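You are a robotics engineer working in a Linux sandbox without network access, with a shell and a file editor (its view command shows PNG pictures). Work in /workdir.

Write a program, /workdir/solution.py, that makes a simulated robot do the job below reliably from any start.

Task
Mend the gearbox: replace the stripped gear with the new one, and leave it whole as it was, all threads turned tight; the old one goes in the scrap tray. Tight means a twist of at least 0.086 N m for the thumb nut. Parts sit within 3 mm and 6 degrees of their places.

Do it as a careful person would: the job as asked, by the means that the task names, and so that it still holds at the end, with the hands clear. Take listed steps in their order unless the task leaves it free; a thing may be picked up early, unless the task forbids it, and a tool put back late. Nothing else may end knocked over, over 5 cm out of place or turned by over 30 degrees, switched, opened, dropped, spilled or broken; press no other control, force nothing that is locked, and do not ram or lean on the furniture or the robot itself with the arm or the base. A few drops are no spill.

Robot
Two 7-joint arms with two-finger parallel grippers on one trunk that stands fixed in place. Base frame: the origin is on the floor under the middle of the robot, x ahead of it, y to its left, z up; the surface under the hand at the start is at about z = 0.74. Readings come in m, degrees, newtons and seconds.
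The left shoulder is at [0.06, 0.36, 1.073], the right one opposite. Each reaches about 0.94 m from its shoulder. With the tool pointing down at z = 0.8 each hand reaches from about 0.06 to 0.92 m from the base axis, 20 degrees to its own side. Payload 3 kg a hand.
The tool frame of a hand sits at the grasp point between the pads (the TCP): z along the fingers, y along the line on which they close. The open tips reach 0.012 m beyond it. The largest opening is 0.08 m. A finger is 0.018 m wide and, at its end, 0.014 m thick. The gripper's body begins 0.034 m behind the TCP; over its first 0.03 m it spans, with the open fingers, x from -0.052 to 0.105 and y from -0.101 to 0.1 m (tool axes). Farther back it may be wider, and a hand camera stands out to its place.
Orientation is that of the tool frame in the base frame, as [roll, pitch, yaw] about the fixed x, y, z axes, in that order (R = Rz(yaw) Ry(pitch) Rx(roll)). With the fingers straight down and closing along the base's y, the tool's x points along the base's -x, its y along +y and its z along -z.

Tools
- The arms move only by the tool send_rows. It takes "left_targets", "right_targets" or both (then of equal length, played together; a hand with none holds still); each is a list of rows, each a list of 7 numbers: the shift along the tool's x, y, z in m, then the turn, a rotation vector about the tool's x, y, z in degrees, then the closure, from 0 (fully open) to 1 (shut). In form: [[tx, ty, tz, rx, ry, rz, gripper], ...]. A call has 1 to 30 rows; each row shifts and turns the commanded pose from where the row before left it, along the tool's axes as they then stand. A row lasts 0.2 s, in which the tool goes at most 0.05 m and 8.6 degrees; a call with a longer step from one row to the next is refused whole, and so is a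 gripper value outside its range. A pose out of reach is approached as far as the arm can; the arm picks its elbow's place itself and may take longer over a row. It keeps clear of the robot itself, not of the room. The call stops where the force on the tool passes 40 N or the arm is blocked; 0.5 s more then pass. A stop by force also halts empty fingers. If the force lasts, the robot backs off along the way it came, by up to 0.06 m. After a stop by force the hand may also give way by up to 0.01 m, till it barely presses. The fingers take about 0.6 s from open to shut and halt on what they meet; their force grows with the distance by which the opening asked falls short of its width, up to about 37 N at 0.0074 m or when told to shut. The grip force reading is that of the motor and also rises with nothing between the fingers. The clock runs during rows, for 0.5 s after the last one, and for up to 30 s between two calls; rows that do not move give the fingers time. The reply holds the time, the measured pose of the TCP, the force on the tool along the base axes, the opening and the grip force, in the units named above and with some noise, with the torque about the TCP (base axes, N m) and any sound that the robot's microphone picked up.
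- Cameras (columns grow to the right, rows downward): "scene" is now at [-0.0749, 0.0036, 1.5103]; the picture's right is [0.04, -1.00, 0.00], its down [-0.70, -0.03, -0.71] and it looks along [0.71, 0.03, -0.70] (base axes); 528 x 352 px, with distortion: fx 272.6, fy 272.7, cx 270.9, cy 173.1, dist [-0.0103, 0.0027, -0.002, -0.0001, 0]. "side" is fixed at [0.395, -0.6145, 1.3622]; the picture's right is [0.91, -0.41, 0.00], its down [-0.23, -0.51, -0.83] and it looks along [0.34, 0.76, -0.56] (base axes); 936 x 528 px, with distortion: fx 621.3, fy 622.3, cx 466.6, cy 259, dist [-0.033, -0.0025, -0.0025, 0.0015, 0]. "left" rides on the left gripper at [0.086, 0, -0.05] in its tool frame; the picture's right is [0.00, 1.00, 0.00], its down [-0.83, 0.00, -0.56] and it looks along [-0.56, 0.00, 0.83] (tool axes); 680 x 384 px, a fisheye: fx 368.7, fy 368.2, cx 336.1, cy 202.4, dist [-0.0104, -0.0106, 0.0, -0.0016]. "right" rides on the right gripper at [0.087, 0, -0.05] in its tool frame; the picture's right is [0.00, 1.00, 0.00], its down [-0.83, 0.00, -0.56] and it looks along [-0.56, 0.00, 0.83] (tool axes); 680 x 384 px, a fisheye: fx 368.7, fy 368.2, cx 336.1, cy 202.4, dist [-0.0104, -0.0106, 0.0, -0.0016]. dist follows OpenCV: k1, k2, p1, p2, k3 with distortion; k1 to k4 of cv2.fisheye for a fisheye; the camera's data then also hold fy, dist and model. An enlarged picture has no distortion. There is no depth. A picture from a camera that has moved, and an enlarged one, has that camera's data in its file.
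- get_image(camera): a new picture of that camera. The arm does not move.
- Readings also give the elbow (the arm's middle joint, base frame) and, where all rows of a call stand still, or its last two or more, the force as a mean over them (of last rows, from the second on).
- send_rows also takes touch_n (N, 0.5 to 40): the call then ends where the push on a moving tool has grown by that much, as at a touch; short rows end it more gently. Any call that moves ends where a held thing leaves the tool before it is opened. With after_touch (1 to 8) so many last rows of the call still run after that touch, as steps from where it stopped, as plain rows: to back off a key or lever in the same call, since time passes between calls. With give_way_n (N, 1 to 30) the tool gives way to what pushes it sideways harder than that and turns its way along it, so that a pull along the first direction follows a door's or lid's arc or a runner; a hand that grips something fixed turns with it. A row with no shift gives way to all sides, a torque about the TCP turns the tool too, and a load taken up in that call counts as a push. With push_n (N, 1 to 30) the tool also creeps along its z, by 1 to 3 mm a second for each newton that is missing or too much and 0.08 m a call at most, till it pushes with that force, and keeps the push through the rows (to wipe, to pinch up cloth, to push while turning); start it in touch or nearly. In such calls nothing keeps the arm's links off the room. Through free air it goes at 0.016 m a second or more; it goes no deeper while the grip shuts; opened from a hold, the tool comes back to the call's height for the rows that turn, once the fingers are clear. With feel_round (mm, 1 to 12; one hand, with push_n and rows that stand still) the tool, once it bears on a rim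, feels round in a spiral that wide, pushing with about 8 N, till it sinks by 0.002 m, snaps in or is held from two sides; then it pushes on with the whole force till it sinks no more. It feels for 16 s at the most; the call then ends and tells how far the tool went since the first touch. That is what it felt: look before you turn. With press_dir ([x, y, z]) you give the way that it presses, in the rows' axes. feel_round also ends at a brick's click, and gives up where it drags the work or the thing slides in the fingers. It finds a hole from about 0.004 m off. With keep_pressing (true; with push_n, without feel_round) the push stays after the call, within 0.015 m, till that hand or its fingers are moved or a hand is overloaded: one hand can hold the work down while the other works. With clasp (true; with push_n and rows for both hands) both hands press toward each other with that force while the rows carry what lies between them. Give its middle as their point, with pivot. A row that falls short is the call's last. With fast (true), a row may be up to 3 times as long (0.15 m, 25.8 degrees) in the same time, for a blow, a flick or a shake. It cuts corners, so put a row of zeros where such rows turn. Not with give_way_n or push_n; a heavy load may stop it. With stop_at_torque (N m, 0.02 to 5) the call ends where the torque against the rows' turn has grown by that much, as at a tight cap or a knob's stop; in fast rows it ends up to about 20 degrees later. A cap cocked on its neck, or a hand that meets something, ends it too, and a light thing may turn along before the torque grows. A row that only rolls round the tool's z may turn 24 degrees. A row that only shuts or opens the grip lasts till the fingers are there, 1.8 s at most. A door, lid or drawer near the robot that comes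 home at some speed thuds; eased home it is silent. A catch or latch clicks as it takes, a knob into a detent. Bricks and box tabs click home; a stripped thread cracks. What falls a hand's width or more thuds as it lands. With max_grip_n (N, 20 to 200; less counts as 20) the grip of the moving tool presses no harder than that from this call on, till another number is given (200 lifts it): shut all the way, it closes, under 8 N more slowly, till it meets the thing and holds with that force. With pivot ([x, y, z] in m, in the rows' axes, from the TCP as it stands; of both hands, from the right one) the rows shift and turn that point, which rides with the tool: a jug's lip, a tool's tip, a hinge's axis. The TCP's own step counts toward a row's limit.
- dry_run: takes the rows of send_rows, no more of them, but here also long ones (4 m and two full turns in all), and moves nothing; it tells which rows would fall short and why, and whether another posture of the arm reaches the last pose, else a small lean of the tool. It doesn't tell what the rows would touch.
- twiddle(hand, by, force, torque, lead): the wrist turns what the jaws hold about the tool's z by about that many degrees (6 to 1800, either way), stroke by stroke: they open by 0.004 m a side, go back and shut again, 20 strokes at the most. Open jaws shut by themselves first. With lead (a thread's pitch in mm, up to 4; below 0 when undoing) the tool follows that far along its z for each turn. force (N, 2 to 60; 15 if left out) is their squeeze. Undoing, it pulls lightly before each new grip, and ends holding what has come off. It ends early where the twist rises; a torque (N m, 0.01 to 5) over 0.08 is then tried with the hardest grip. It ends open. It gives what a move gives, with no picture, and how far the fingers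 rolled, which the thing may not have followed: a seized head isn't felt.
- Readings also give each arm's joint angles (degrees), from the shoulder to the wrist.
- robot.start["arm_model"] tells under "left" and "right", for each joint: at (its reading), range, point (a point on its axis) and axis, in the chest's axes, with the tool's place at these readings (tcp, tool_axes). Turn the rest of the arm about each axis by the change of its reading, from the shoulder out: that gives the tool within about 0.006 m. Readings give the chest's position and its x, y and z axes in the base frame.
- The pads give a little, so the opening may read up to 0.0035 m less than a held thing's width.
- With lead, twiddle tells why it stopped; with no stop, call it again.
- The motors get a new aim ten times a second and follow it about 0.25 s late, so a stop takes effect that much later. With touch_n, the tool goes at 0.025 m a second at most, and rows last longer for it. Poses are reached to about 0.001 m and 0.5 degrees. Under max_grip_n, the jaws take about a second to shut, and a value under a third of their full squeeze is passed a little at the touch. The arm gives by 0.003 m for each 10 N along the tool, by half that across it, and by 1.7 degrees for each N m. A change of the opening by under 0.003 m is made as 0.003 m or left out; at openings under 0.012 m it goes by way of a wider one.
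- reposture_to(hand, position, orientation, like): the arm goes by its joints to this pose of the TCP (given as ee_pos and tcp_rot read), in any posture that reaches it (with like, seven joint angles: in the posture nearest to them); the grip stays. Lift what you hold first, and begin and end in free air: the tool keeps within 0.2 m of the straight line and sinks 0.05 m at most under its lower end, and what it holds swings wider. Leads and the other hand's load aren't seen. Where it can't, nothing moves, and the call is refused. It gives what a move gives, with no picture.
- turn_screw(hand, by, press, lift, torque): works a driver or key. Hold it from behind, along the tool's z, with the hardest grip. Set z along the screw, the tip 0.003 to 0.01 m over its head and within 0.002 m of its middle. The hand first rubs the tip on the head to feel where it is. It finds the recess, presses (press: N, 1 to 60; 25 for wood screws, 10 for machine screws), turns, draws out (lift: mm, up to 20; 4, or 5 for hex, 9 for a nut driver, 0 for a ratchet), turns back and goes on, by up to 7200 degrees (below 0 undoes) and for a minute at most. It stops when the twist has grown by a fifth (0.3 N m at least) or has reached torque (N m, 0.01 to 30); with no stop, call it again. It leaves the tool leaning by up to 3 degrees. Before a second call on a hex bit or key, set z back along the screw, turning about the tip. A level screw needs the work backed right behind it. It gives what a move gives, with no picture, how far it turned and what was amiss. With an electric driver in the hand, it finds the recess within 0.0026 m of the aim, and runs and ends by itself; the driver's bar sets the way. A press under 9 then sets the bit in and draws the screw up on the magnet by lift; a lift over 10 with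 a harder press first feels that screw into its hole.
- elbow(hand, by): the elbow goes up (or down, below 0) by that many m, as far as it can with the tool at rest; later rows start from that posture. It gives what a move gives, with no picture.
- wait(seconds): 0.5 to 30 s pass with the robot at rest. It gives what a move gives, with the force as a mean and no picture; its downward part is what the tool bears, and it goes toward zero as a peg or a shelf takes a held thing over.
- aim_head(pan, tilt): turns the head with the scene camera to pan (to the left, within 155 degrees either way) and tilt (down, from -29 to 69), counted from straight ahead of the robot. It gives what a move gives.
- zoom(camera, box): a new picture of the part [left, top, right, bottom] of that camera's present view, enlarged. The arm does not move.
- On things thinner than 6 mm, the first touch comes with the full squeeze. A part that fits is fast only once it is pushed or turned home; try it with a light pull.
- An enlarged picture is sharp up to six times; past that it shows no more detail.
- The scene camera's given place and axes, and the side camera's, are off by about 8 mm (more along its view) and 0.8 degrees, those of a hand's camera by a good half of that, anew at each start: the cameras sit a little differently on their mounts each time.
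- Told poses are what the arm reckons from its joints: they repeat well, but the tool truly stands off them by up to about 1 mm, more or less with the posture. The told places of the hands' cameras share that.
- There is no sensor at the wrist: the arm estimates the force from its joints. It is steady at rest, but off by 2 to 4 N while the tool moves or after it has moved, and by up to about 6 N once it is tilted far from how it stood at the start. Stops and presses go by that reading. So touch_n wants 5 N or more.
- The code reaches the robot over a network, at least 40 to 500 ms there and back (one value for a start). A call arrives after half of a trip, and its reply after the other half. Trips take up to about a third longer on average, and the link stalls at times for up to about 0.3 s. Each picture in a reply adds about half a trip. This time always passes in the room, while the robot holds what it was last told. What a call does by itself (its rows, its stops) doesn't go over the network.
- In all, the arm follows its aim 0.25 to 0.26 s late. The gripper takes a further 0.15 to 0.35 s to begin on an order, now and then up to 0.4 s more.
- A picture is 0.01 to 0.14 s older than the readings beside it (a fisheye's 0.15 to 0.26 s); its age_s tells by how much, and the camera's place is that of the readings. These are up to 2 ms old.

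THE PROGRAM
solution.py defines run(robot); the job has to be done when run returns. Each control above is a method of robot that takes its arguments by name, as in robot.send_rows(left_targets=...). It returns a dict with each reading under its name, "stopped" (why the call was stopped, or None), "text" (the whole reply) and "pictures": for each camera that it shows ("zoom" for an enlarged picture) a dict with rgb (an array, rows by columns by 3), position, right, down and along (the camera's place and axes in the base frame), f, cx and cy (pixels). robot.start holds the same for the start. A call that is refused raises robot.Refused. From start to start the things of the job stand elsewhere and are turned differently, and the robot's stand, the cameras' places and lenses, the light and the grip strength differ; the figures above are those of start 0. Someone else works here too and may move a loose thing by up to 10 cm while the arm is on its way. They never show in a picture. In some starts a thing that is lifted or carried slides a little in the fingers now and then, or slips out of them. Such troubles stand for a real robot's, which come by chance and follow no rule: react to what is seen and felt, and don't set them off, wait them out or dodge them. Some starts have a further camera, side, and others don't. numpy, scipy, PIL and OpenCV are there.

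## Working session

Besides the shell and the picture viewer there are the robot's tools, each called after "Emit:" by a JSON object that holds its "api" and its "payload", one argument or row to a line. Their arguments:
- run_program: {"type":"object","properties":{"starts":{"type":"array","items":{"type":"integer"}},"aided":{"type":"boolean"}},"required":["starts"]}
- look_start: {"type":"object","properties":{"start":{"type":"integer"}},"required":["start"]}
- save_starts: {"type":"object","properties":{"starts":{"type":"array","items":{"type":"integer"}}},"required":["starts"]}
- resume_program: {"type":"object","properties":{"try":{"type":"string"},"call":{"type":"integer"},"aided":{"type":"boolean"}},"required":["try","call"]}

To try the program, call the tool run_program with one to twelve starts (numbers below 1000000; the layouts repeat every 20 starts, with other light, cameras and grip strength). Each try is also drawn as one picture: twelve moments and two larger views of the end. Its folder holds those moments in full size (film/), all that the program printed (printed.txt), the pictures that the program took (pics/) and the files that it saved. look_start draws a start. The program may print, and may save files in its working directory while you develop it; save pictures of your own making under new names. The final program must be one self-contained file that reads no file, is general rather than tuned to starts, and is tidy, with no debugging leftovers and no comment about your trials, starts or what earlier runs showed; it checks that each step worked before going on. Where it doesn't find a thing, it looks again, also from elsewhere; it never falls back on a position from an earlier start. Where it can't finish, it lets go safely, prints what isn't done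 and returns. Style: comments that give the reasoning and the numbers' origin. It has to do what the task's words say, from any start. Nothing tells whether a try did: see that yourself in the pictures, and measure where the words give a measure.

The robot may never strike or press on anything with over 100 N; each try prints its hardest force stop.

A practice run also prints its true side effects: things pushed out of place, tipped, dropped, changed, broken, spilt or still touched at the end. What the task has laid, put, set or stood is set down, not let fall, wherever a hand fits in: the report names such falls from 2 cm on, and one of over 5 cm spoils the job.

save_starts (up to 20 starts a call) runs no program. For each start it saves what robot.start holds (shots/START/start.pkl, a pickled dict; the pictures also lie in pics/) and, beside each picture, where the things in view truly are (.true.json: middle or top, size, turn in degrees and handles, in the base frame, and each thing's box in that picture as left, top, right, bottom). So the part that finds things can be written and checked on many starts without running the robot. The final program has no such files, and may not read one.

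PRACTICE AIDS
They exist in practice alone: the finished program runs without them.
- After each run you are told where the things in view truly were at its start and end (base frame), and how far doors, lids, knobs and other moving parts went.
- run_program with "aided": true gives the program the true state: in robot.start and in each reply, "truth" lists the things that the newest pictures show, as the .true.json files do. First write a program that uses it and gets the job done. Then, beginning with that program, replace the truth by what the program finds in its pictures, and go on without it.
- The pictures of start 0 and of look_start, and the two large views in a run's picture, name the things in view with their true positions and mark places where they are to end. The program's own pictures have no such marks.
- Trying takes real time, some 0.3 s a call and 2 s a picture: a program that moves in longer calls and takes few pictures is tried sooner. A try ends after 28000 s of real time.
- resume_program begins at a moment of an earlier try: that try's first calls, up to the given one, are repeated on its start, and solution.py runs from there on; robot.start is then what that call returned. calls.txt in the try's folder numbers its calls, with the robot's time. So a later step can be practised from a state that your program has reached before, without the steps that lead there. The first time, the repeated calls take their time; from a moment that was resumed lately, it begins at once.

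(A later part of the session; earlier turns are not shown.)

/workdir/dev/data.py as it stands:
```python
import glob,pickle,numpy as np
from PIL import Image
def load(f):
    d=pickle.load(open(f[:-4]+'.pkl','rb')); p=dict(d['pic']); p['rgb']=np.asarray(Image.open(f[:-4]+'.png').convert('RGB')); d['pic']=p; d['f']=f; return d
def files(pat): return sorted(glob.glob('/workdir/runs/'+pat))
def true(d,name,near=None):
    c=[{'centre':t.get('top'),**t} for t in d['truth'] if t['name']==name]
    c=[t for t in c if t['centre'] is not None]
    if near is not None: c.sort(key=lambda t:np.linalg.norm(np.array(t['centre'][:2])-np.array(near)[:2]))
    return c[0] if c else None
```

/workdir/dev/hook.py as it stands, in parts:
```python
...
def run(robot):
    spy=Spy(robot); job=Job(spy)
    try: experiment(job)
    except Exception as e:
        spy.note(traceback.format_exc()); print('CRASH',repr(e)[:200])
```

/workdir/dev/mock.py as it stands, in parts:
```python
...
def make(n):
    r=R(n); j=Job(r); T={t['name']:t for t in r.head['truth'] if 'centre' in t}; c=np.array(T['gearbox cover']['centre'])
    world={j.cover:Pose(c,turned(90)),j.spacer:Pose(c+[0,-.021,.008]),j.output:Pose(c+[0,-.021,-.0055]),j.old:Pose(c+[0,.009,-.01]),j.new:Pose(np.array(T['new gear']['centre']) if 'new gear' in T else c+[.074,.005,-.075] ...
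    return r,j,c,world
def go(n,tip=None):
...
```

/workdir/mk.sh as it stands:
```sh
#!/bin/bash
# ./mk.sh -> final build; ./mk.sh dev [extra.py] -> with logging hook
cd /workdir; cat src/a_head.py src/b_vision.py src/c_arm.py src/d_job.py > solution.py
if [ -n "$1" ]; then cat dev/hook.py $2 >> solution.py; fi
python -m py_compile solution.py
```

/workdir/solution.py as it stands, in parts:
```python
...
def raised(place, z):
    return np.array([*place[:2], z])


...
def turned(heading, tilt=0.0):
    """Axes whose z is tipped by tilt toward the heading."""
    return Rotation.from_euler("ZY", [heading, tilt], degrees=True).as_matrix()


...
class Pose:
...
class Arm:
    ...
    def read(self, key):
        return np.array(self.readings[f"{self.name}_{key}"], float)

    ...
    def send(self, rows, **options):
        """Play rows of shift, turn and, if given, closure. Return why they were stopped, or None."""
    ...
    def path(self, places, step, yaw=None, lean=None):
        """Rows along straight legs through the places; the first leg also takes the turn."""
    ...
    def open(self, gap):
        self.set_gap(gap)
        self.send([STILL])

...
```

Emit:
{"api": "run_program", "payload": {
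  "starts": [20,22,23,24,25,26,29,31,33,35,38,39],
  "aided": true
}}

```text
start 20: the program ran to its end; ended at 0 s after 0 calls; force stops 0; side effects: none; picture: runs/018_start20/film.png
truly, at the start (base frame, m): new gear middle [0.648, 0.153, 0.754], turned 41.0 degrees; gearbox cover middle [0.692, 0.004, 0.829], turned -90.0 degrees; thumb nut middle [0.692, 0.057, 0.852], turned -90.0 degrees; thumb nut middle [0.692, -0.049, 0.852], turned -90.0 degrees; scrap tray top [0.644, -0.179, 0.744], turned 100.0 degrees; scrap tray middle [0.644, -0.179, 0.751], turned -80.0 degrees; inner ring middle [0.68, -0.306, 0.753], turned -90.0 degrees; spot lamp middle [0.592, 0.49, 0.765], turned -90.0 degrees; rear rim half middle [0.68, -0.399, 0.773], turned -90.0 degrees; model jerry can middle [0.659, 0.494, 0.772], turned -90.0 degrees; spot lamp middle [0.592, 0.54, 0.765], turned -90.0 degrees
truly, at the end (base frame, m): new gear middle [0.648, 0.153, 0.754], turned 41.0 degrees; gearbox cover middle [0.692, 0.004, 0.829], turned -90.0 degrees; thumb nut middle [0.692, 0.057, 0.852], turned -90.0 degrees; thumb nut middle [0.692, -0.049, 0.852], turned -90.0 degrees; scrap tray top [0.644, -0.179, 0.744], turned 100.0 degrees; scrap tray middle [0.644, -0.179, 0.751], turned -80.0 degrees; inner ring middle [0.68, -0.306, 0.753], turned -90.0 degrees; spot lamp middle [0.592, 0.49, 0.765], turned -90.0 degrees; rear rim half middle [0.68, -0.399, 0.773], turned -90.0 degrees; model jerry can middle [0.659, 0.494, 0.772], turned -90.0 degrees; spot lamp middle [0.592, 0.54, 0.765], turned -90.0 degrees
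CRASH AttributeError("'Job' object has no attribute 'robot'")

start 22: the program ran to its end; ended at 0 s after 0 calls; force stops 0; side effects: none; picture: runs/018_start22/film.png
truly, at the start (base frame, m): new gear middle [0.628, 0.126, 0.754], turned 131.0 degrees; gearbox cover middle [0.592, -0.046, 0.829], turned -90.0 degrees; thumb nut middle [0.592, 0.007, 0.852], turned -90.0 degrees; thumb nut middle [0.592, -0.099, 0.852], turned -90.0 degrees; scrap tray top [0.598, -0.222, 0.744], turned 74.0 degrees; inner ring middle [0.58, -0.356, 0.753], turned -90.0 degrees; crawler tyre middle [0.71, -0.401, 0.76], turned -90.0 degrees; scrap tray middle [0.598, -0.222, 0.751], turned -106.0 degrees; rear rim half middle [0.58, -0.449, 0.773], turned -90.0 degrees
truly, at the end (base frame, m): new gear middle [0.628, 0.126, 0.754], turned 131.0 degrees; gearbox cover middle [0.592, -0.046, 0.829], turned -90.0 degrees; thumb nut middle [0.592, 0.007, 0.852], turned -90.0 degrees; thumb nut middle [0.592, -0.099, 0.852], turned -90.0 degrees; scrap tray top [0.598, -0.222, 0.744], turned 74.0 degrees; inner ring middle [0.58, -0.356, 0.753], turned -90.0 degrees; crawler tyre middle [0.71, -0.401, 0.76], turned -90.0 degrees; scrap tray middle [0.598, -0.222, 0.751], turned -106.0 degrees; rear rim half middle [0.58, -0.449, 0.773], turned -90.0 degrees
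CRASH AttributeError("'Job' object has no attribute 'robot'")

start 23: the program ran to its end; ended at 0 s after 0 calls; force stops 0; side effects: none; picture: runs/018_start23/film.png
truly, at the start (base frame, m): new gear middle [0.465, 0.129, 0.754], turned 35.0 degrees; gearbox cover middle [0.592, 0.004, 0.829], turned -90.0 degrees; thumb nut middle [0.592, 0.057, 0.852], turned -90.0 degrees; thumb nut middle [0.592, -0.049, 0.852], turned -90.0 degrees; scrap tray top [0.592, -0.185, 0.744], turned 17.0 degrees; gearbox leaflet middle [0.81, 0.055, 0.873], turned -93.0 degrees; scrap tray middle [0.592, -0.185, 0.751], turned -163.0 degrees; inner ring middle [0.58, -0.306, 0.753], turned -90.0 degrees; crawler tyre middle [0.71, -0.351, 0.76], turned -90.0 degrees; rear rim half middle [0.58, -0.399, 0.773], turned -90.0 degrees; model jerry can middle [0.559, 0.494, 0.772], turned -90.0 degrees; cooler lid middle [0.637, 0.515, 0.755], turned -90.0 degrees; spot lamp middle [0.492, 0.49, 0.765], turned -90.0 degrees; model fire extinguisher middle [0.719, 0.525, 0.772], turned -90.0 degrees; front rim half middle [0.71, -0.491, 0.75], turned -90.0 degrees; model jerry can middle [0.559, 0.562, 0.772], turned -90.0 degrees
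truly, at the end (base frame, m): new gear middle [0.465, 0.129, 0.754], turned 35.0 degrees; gearbox cover middle [0.592, 0.004, 0.829], turned -90.0 degrees; thumb nut middle [0.592, 0.057, 0.852], turned -90.0 degrees; thumb nut middle [0.592, -0.049, 0.852], turned -90.0 degrees; scrap tray top [0.592, -0.185, 0.744], turned 17.0 degrees; gearbox leaflet middle [0.81, 0.055, 0.873], turned -93.0 degrees; scrap tray middle [0.592, -0.185, 0.751], turned -163.0 degrees; inner ring middle [0.58, -0.306, 0.753], turned -90.0 degrees; crawler tyre middle [0.71, -0.351, 0.76], turned -90.0 degrees; rear rim half middle [0.58, -0.399, 0.773], turned -90.0 degrees; model jerry can middle [0.559, 0.494, 0.772], turned -90.0 degrees; cooler lid middle [0.637, 0.515, 0.755], turned -90.0 degrees; spot lamp middle [0.492, 0.49, 0.765], turned -90.0 degrees; model fire extinguisher middle [0.719, 0.525, 0.772], turned -90.0 degrees; front rim half middle [0.71, -0.491, 0.75], turned -90.0 degrees; model jerry can middle [0.559, 0.562, 0.772], turned -90.0 degrees
CRASH AttributeError("'Job' object has no attribute 'robot'")

start 24: the program ran to its end; ended at 0 s after 0 calls; force stops 0; side effects: none; picture: runs/018_start24/film.png
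truly, at the start (base frame, m): new gear middle [0.689, 0.103, 0.754], turned -144.0 degrees; gearbox cover middle [0.592, 0.054, 0.829], turned -90.0 degrees; thumb nut middle [0.592, 0.107, 0.852], turned -90.0 degrees; thumb nut middle [0.592, 0.001, 0.852], turned -90.0 degrees; scrap tray top [0.622, -0.146, 0.744], turned -27.0 degrees; inner ring middle [0.58, -0.256, 0.753], turned -90.0 degrees; scrap tray middle [0.622, -0.146, 0.751], turned 153.0 degrees; rear rim half middle [0.58, -0.349, 0.773], turned -90.0 degrees; crawler tyre middle [0.71, -0.301, 0.76], turned -90.0 degrees; front rim half middle [0.71, -0.441, 0.75], turned -90.0 degrees
truly, at the end (base frame, m): new gear middle [0.689, 0.103, 0.754], turned -144.0 degrees; gearbox cover middle [0.592, 0.054, 0.829], turned -90.0 degrees; thumb nut middle [0.592, 0.107, 0.852], turned -90.0 degrees; thumb nut middle [0.592, 0.001, 0.852], turned -90.0 degrees; scrap tray top [0.622, -0.146, 0.744], turned -27.0 degrees; inner ring middle [0.58, -0.256, 0.753], turned -90.0 degrees; scrap tray middle [0.622, -0.146, 0.751], turned 153.0 degrees; rear rim half middle [0.58, -0.349, 0.773], turned -90.0 degrees; crawler tyre middle [0.71, -0.301, 0.76], turned -90.0 degrees; front rim half middle [0.71, -0.441, 0.75], turned -90.0 degrees
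CRASH AttributeError("'Job' object has no attribute 'robot'")

start 25: the program ran to its end; ended at 0 s after 0 calls; force stops 0; side effects: none; picture: runs/018_start25/film.png
truly, at the start (base frame, m): new gear middle [0.666, 0.059, 0.754], turned 112.0 degrees; gearbox cover middle [0.592, 0.054, 0.829], turned -90.0 degrees; thumb nut middle [0.592, 0.107, 0.852], turned -90.0 degrees; thumb nut middle [0.592, 0.001, 0.852], turned -90.0 degrees; scrap tray top [0.621, -0.103, 0.744], turned 19.0 degrees; inner ring middle [0.58, -0.256, 0.753], turned -90.0 degrees; rear rim half middle [0.58, -0.349, 0.773], turned -90.0 degrees; crawler tyre middle [0.71, -0.301, 0.76], turned -90.0 degrees; scrap tray middle [0.621, -0.103, 0.751], turned -161.0 degrees; spot lamp middle [0.492, 0.54, 0.765], turned -90.0 degrees; model jerry can middle [0.559, 0.544, 0.772], turned -90.0 degrees; gearbox leaflet middle [0.821, 0.142, 0.873], turned -93.0 degrees; front rim half middle [0.71, -0.441, 0.75], turned -90.0 degrees
truly, at the end (base frame, m): new gear middle [0.666, 0.059, 0.754], turned 112.0 degrees; gearbox cover middle [0.592, 0.054, 0.829], turned -90.0 degrees; thumb nut middle [0.592, 0.107, 0.852], turned -90.0 degrees; thumb nut middle [0.592, 0.001, 0.852], turned -90.0 degrees; scrap tray top [0.621, -0.103, 0.744], turned 19.0 degrees; inner ring middle [0.58, -0.256, 0.753], turned -90.0 degrees; rear rim half middle [0.58, -0.349, 0.773], turned -90.0 degrees; crawler tyre middle [0.71, -0.301, 0.76], turned -90.0 degrees; scrap tray middle [0.621, -0.103, 0.751], turned -161.0 degrees; spot lamp middle [0.492, 0.54, 0.765], turned -90.0 degrees; model jerry can middle [0.559, 0.544, 0.772], turned -90.0 degrees; gearbox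 leaflet middle [0.821, 0.142, 0.873], turned -93.0 degrees; front rim half middle [0.71, -0.441, 0.75], turned -90.0 degrees
CRASH AttributeError("'Job' object has no attribute 'robot'")

start 26: the program ran to its end; ended at 0 s after 0 calls; force stops 0; side effects: none; picture: runs/018_start26/film.png
truly, at the start (base frame, m): new gear middle [0.672, 0.094, 0.754], turned 15.0 degrees; gearbox cover middle [0.592, 0.004, 0.829], turned -90.0 degrees; thumb nut middle [0.592, 0.057, 0.852], turned -90.0 degrees; thumb nut middle [0.592, -0.049, 0.852], turned -90.0 degrees; scrap tray top [0.646, -0.195, 0.744], turned 64.0 degrees; inner ring middle [0.58, -0.306, 0.753], turned -90.0 degrees; model jerry can middle [0.559, 0.494, 0.772], turned -90.0 degrees; crawler tyre middle [0.71, -0.351, 0.76], turned -90.0 degrees; scrap tray middle [0.646, -0.195, 0.751], turned -116.0 degrees; rear rim half middle [0.58, -0.399, 0.773], turned -90.0 degrees; spot lamp middle [0.492, 0.49, 0.765], turned -90.0 degrees; cooler lid middle [0.637, 0.515, 0.755], turned -90.0 degrees; model fire extinguisher middle [0.719, 0.525, 0.772], turned -90.0 degrees; model jerry can middle [0.559, 0.562, 0.772], turned -90.0 degrees; spot lamp middle [0.492, 0.54, 0.765], turned -90.0 degrees; front rim half middle [0.71, -0.491, 0.75], turned -90.0 degrees
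truly, at the end (base frame, m): new gear middle [0.672, 0.094, 0.754], turned 15.0 degrees; gearbox cover middle [0.592, 0.004, 0.829], turned -90.0 degrees; thumb nut middle [0.592, 0.057, 0.852], turned -90.0 degrees; thumb nut middle [0.592, -0.049, 0.852], turned -90.0 degrees; scrap tray top [0.646, -0.195, 0.744], turned 64.0 degrees; inner ring middle [0.58, -0.306, 0.753], turned -90.0 degrees; model jerry can middle [0.559, 0.494, 0.772], turned -90.0 degrees; crawler tyre middle [0.71, -0.351, 0.76], turned -90.0 degrees; scrap tray middle [0.646, -0.195, 0.751], turned -116.0 degrees; rear rim half middle [0.58, -0.399, 0.773], turned -90.0 degrees; spot lamp middle [0.492, 0.49, 0.765], turned -90.0 degrees; cooler lid middle [0.637, 0.515, 0.755], turned -90.0 degrees; model fire extinguisher middle [0.719, 0.525, 0.772], turned -90.0 degrees; model jerry can middle [0.559, 0.562, 0.772], turned -90.0 degrees; spot lamp middle [0.492, 0.54, 0.765], turned -90.0 degrees; front rim half middle [0.71, -0.491, 0.75], turned -90.0 degrees
CRASH AttributeError("'Job' object has no attribute 'robot'")

start 29: the program ran to its end; ended at 0 s after 0 calls; force stops 0; side effects: none; picture: runs/018_start29/film.png
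truly, at the start (base frame, m): new gear middle [0.587, 0.106, 0.754], turned 62.0 degrees; gearbox cover middle [0.742, 0.104, 0.829], turned -90.0 degrees; thumb nut middle [0.742, 0.157, 0.852], turned -90.0 degrees; thumb nut middle [0.742, 0.051, 0.852], turned -90.0 degrees; scrap tray top [0.688, -0.076, 0.744], turned 99.0 degrees; scrap tray middle [0.688, -0.076, 0.751], turned -81.0 degrees; inner ring middle [0.73, -0.206, 0.753], turned -90.0 degrees
truly, at the end (base frame, m): new gear middle [0.587, 0.106, 0.754], turned 62.0 degrees; gearbox cover middle [0.742, 0.104, 0.829], turned -90.0 degrees; thumb nut middle [0.742, 0.157, 0.852], turned -90.0 degrees; thumb nut middle [0.742, 0.051, 0.852], turned -90.0 degrees; scrap tray top [0.688, -0.076, 0.744], turned 99.0 degrees; scrap tray middle [0.688, -0.076, 0.751], turned -81.0 degrees; inner ring middle [0.73, -0.206, 0.753], turned -90.0 degrees
CRASH AttributeError("'Job' object has no attribute 'robot'")

start 31: the program ran to its end; ended at 0 s after 0 calls; force stops 0; side effects: none; picture: runs/018_start31/film.png
truly, at the start (base frame, m): new gear middle [0.67, -0.038, 0.754], turned -20.0 degrees; gearbox cover middle [0.692, 0.104, 0.829], turned -90.0 degrees; thumb nut middle [0.692, 0.157, 0.852], turned -90.0 degrees; thumb nut middle [0.692, 0.051, 0.852], turned -90.0 degrees; scrap tray top [0.653, 0.292, 0.744], turned -46.0 degrees; inner ring middle [0.68, -0.206, 0.753], turned -90.0 degrees; rear rim half middle [0.68, -0.299, 0.773], turned -90.0 degrees; crawler tyre middle [0.81, -0.251, 0.76], turned -90.0 degrees; scrap tray middle [0.653, 0.292, 0.751], turned 134.0 degrees; spot lamp middle [0.592, 0.59, 0.765], turned -90.0 degrees
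truly, at the end (base frame, m): new gear middle [0.67, -0.038, 0.754], turned -20.0 degrees; gearbox cover middle [0.692, 0.104, 0.829], turned -90.0 degrees; thumb nut middle [0.692, 0.157, 0.852], turned -90.0 degrees; thumb nut middle [0.692, 0.051, 0.852], turned -90.0 degrees; scrap tray top [0.653, 0.292, 0.744], turned -46.0 degrees; inner ring middle [0.68, -0.206, 0.753], turned -90.0 degrees; rear rim half middle [0.68, -0.299, 0.773], turned -90.0 degrees; crawler tyre middle [0.81, -0.251, 0.76], turned -90.0 degrees; scrap tray middle [0.653, 0.292, 0.751], turned 134.0 degrees; spot lamp middle [0.592, 0.59, 0.765], turned -90.0 degrees
CRASH AttributeError("'Job' object has no attribute 'robot'")

start 33: the program ran to its end; ended at 0 s after 0 calls; force stops 0; side effects: none; picture: runs/018_start33/film.png
truly, at the start (base frame, m): new gear middle [0.743, -0.018, 0.754], turned 64.0 degrees; gearbox cover middle [0.642, 0.004, 0.829], turned -90.0 degrees; thumb nut middle [0.642, 0.057, 0.852], turned -90.0 degrees; thumb nut middle [0.642, -0.049, 0.852], turned -90.0 degrees; scrap tray top [0.514, -0.091, 0.744], turned 91.0 degrees; scrap tray middle [0.514, -0.091, 0.751], turned -89.0 degrees; inner ring middle [0.63, -0.306, 0.753], turned -90.0 degrees; rear rim half middle [0.63, -0.399, 0.773], turned -90.0 degrees; crawler tyre middle [0.76, -0.351, 0.76], turned -90.0 degrees; model jerry can middle [0.609, 0.494, 0.772], turned -90.0 degrees; spot lamp middle [0.542, 0.49, 0.765], turned -90.0 degrees; cooler lid middle [0.687, 0.515, 0.755], turned -90.0 degrees; spot lamp middle [0.542, 0.54, 0.765], turned -90.0 degrees; model jerry can middle [0.609, 0.562, 0.772], turned -90.0 degrees
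truly, at the end (base frame, m): new gear middle [0.743, -0.018, 0.754], turned 64.0 degrees; gearbox cover middle [0.642, 0.004, 0.829], turned -90.0 degrees; thumb nut middle [0.642, 0.057, 0.852], turned -90.0 degrees; thumb nut middle [0.642, -0.049, 0.852], turned -90.0 degrees; scrap tray top [0.514, -0.091, 0.744], turned 91.0 degrees; scrap tray middle [0.514, -0.091, 0.751], turned -89.0 degrees; inner ring middle [0.63, -0.306, 0.753], turned -90.0 degrees; rear rim half middle [0.63, -0.399, 0.773], turned -90.0 degrees; crawler tyre middle [0.76, -0.351, 0.76], turned -90.0 degrees; model jerry can middle [0.609, 0.494, 0.772], turned -90.0 degrees; spot lamp middle [0.542, 0.49, 0.765], turned -90.0 degrees; cooler lid middle [0.687, 0.515, 0.755], turned -90.0 degrees; spot lamp middle [0.542, 0.54, 0.765], turned -90.0 degrees; model jerry can middle [0.609, 0.562, 0.772], turned -90.0 degrees
CRASH AttributeError("'Job' object has no attribute 'robot'")

start 35: the program ran to its end; ended at 0 s after 0 calls; force stops 0; side effects: none; picture: runs/018_start35/film.png
truly, at the start (base frame, m): new gear middle [0.609, 0.263, 0.754], turned 108.0 degrees; gearbox cover middle [0.642, 0.054, 0.829], turned -90.0 degrees; thumb nut middle [0.642, 0.107, 0.852], turned -90.0 degrees; thumb nut middle [0.642, 0.001, 0.852], turned -90.0 degrees; scrap tray top [0.671, -0.135, 0.744], turned 106.0 degrees; inner ring middle [0.63, -0.256, 0.753], turned -90.0 degrees; scrap tray middle [0.671, -0.135, 0.751], turned -74.0 degrees; spot lamp middle [0.542, 0.54, 0.765], turned -90.0 degrees; model jerry can middle [0.609, 0.544, 0.772], turned -90.0 degrees; rear rim half middle [0.63, -0.349, 0.773], turned -90.0 degrees; spot lamp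 middle [0.542, 0.59, 0.765], turned -90.0 degrees; crawler tyre middle [0.76, -0.301, 0.76], turned -90.0 degrees; model jerry can middle [0.609, 0.612, 0.772], turned -90.0 degrees; cooler lid middle [0.687, 0.565, 0.755], turned -90.0 degrees
truly, at the end (base frame, m): new gear middle [0.609, 0.263, 0.754], turned 108.0 degrees; gearbox cover middle [0.642, 0.054, 0.829], turned -90.0 degrees; thumb nut middle [0.642, 0.107, 0.852], turned -90.0 degrees; thumb nut middle [0.642, 0.001, 0.852], turned -90.0 degrees; scrap tray top [0.671, -0.135, 0.744], turned 106.0 degrees; inner ring middle [0.63, -0.256, 0.753], turned -90.0 degrees; scrap tray middle [0.671, -0.135, 0.751], turned -74.0 degrees; spot lamp middle [0.542, 0.54, 0.765], turned -90.0 degrees; model jerry can middle [0.609, 0.544, 0.772], turned -90.0 degrees; rear rim half middle [0.63, -0.349, 0.773], turned -90.0 degrees; spot lamp middle [0.542, 0.59, 0.765], turned -90.0 degrees; crawler tyre middle [0.76, -0.301, 0.76], turned -90.0 degrees; model jerry can middle [0.609, 0.612, 0.772], turned -90.0 degrees; cooler lid middle [0.687, 0.565, 0.755], turned -90.0 degrees
CRASH AttributeError("'Job' object has no attribute 'robot'")

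start 38: the program ran to its end; ended at 0 s after 0 calls; force stops 0; side effects: none; picture: runs/018_start38/film.png
truly, at the start (base frame, m): new gear middle [0.702, 0.193, 0.754], turned 137.0 degrees; gearbox cover middle [0.742, 0.004, 0.829], turned -90.0 degrees; thumb nut middle [0.742, 0.057, 0.852], turned -90.0 degrees; thumb nut middle [0.742, -0.049, 0.852], turned -90.0 degrees; scrap tray top [0.629, -0.136, 0.744], turned 96.0 degrees; scrap tray middle [0.629, -0.136, 0.751], turned -84.0 degrees; inner ring middle [0.73, -0.306, 0.753], turned -90.0 degrees; rear rim half middle [0.73, -0.399, 0.773], turned -90.0 degrees; spot lamp middle [0.642, 0.49, 0.765], turned -90.0 degrees; model jerry can middle [0.709, 0.494, 0.772], turned -90.0 degrees; spot lamp middle [0.642, 0.54, 0.765], turned -90.0 degrees
truly, at the end (base frame, m): new gear middle [0.702, 0.193, 0.754], turned 137.0 degrees; gearbox cover middle [0.742, 0.004, 0.829], turned -90.0 degrees; thumb nut middle [0.742, 0.057, 0.852], turned -90.0 degrees; thumb nut middle [0.742, -0.049, 0.852], turned -90.0 degrees; scrap tray top [0.629, -0.136, 0.744], turned 96.0 degrees; scrap tray middle [0.629, -0.136, 0.751], turned -84.0 degrees; inner ring middle [0.73, -0.306, 0.753], turned -90.0 degrees; rear rim half middle [0.73, -0.399, 0.773], turned -90.0 degrees; spot lamp middle [0.642, 0.49, 0.765], turned -90.0 degrees; model jerry can middle [0.709, 0.494, 0.772], turned -90.0 degrees; spot lamp middle [0.642, 0.54, 0.765], turned -90.0 degrees
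CRASH AttributeError("'Job' object has no attribute 'robot'")

start 39: the program ran to its end; ended at 0 s after 0 calls; force stops 0; side effects: none; picture: runs/018_start39/film.png
truly, at the start (base frame, m): new gear middle [0.555, 0.288, 0.754], turned -160.0 degrees; gearbox cover middle [0.592, 0.054, 0.829], turned -90.0 degrees; thumb nut middle [0.592, 0.107, 0.852], turned -90.0 degrees; thumb nut middle [0.592, 0.001, 0.852], turned -90.0 degrees; scrap tray top [0.64, -0.127, 0.744], turned -33.0 degrees; model jerry can middle [0.559, 0.544, 0.772], turned -90.0 degrees; inner ring middle [0.58, -0.256, 0.753], turned -90.0 degrees; spot lamp middle [0.492, 0.54, 0.765], turned -90.0 degrees; rear rim half middle [0.58, -0.349, 0.773], turned -90.0 degrees; crawler tyre middle [0.71, -0.301, 0.76], turned -90.0 degrees; scrap tray middle [0.64, -0.127, 0.751], turned 147.0 degrees; cooler lid middle [0.637, 0.565, 0.755], turned -90.0 degrees; spot lamp middle [0.492, 0.59, 0.765], turned -90.0 degrees; model jerry can middle [0.559, 0.612, 0.772], turned -90.0 degrees; model fire extinguisher middle [0.719, 0.575, 0.772], turned -90.0 degrees
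truly, at the end (base frame, m): new gear middle [0.555, 0.288, 0.754], turned -160.0 degrees; gearbox cover middle [0.592, 0.054, 0.829], turned -90.0 degrees; thumb nut middle [0.592, 0.107, 0.852], turned -90.0 degrees; thumb nut middle [0.592, 0.001, 0.852], turned -90.0 degrees; scrap tray top [0.64, -0.127, 0.744], turned -33.0 degrees; model jerry can middle [0.559, 0.544, 0.772], turned -90.0 degrees; inner ring middle [0.58, -0.256, 0.753], turned -90.0 degrees; spot lamp middle [0.492, 0.54, 0.765], turned -90.0 degrees; rear rim half middle [0.58, -0.349, 0.773], turned -90.0 degrees; crawler tyre middle [0.71, -0.301, 0.76], turned -90.0 degrees; scrap tray middle [0.64, -0.127, 0.751], turned 147.0 degrees; cooler lid middle [0.637, 0.565, 0.755], turned -90.0 degrees; spot lamp middle [0.492, 0.59, 0.765], turned -90.0 degrees; model jerry can middle [0.559, 0.612, 0.772], turned -90.0 degrees; model fire extinguisher middle [0.719, 0.575, 0.772], turned -90.0 degrees
CRASH AttributeError("'Job' object has no attribute 'robot'")
```

```bash
cd /workdir && sed -i 's/spy=Spy(robot); job=Job(spy)/spy=Spy(robot); job=Job(spy); job.robot=spy/' dev/hook.py && cat > dev/smoke.py <<'E'
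# runs the built dev solution.py on the mock (vision stubbed at recognise level) to catch hook errors
import os,sys; os.chdir('/workdir'); exec(open('dev/mock.py').read().split("def go(")[0])
r,j0,c,world0=make(5); ns={}; exec(open('solution.py').read(),ns); os.makedirs('/tmp/smoke',exist_ok=True); os.chdir('/tmp/smoke')
W={'cover':world0[j0.cover],'spacer':world0[j0.spacer],'output gear':world0[j0.output],'stripped gear':world0[j0.old],'new gear':world0[j0.new]}
J=ns['Job']; A=ns['Arm']
def rec(s,views,part,xy,floor):
    s.arm.camera_error=np.zeros(3); r.w=0
    p=(part.pose if part.pose and part.seat and (part.pose is not part.seat) else W.get(part.name)) or Pose(c+[0,.053*np.sign(xy[1]-c[1]),.023])
    if part.fallen: p=Pose(raised(p.middle-[.1,0,0],.74+part.kind.height/2),turned(90))
    r.w=0 if part.name!='thumb nut' else .0185; r.part=part; return ns['Pose'](p.middle,p.axes,.9)
J.recognise=rec; J.find_tray=lambda s:None
def feel(a,place,force=6,expected=None): a.send(a.path([raised(place,expected or place[2])],.004)); return bool(expected)
A.feel=feel; tk=A.take
def take(a,part,l,m): r.w=m-.003; return tk(a,part,l,m)
A.take=take
ns['run'](r); print(open('log.txt').read().count('\n'),'log lines'); os.system('grep -v "^  " log.txt | tail -n 12 | cut -c1-200')
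E
./mk.sh dev dev/stress.py && python dev/smoke.py
```

```text
GRIP cover yaw -90 lean 0 at [440. 170. 766.] play 0.024 slant 0 release 0 room 11.8 cpu 0.0
FELT cover 0.0
STEP put_on thumb nut t 0.0 call 251
SEEN thumb nut left at [440.  54.] 0.74 [440.0, 54.0, 746.0] h-90 t0 s0.90 cpu 0.2 
GRIP thumb nut yaw -99 lean 0 at [440.  54. 754.] play 0.021 slant 0 release 0 room 20.5 cpu 0.0
FELT thumb nut -0.0
STEP put_on thumb nut t 0.0 call 281
SEEN thumb nut left at [442.  -6.] 0.74 [442.0, -6.0, 746.0] h-90 t0 s0.90 cpu 0.3 
GRIP thumb nut yaw -104 lean 0 at [442.  -6. 754.] play 0.021 slant 0 release 0 room 17.7 cpu 0.0
FELT thumb nut 0.0
STEP scrap stripped gear t 0.0 call 311
SEEN stripped gear left at [ 629. -104.] 0.744 [628.7, -104.4, 758.0] h-90 t0 s0.90 cpu 0.3 
The gearbox is mended.
394 log lines
```

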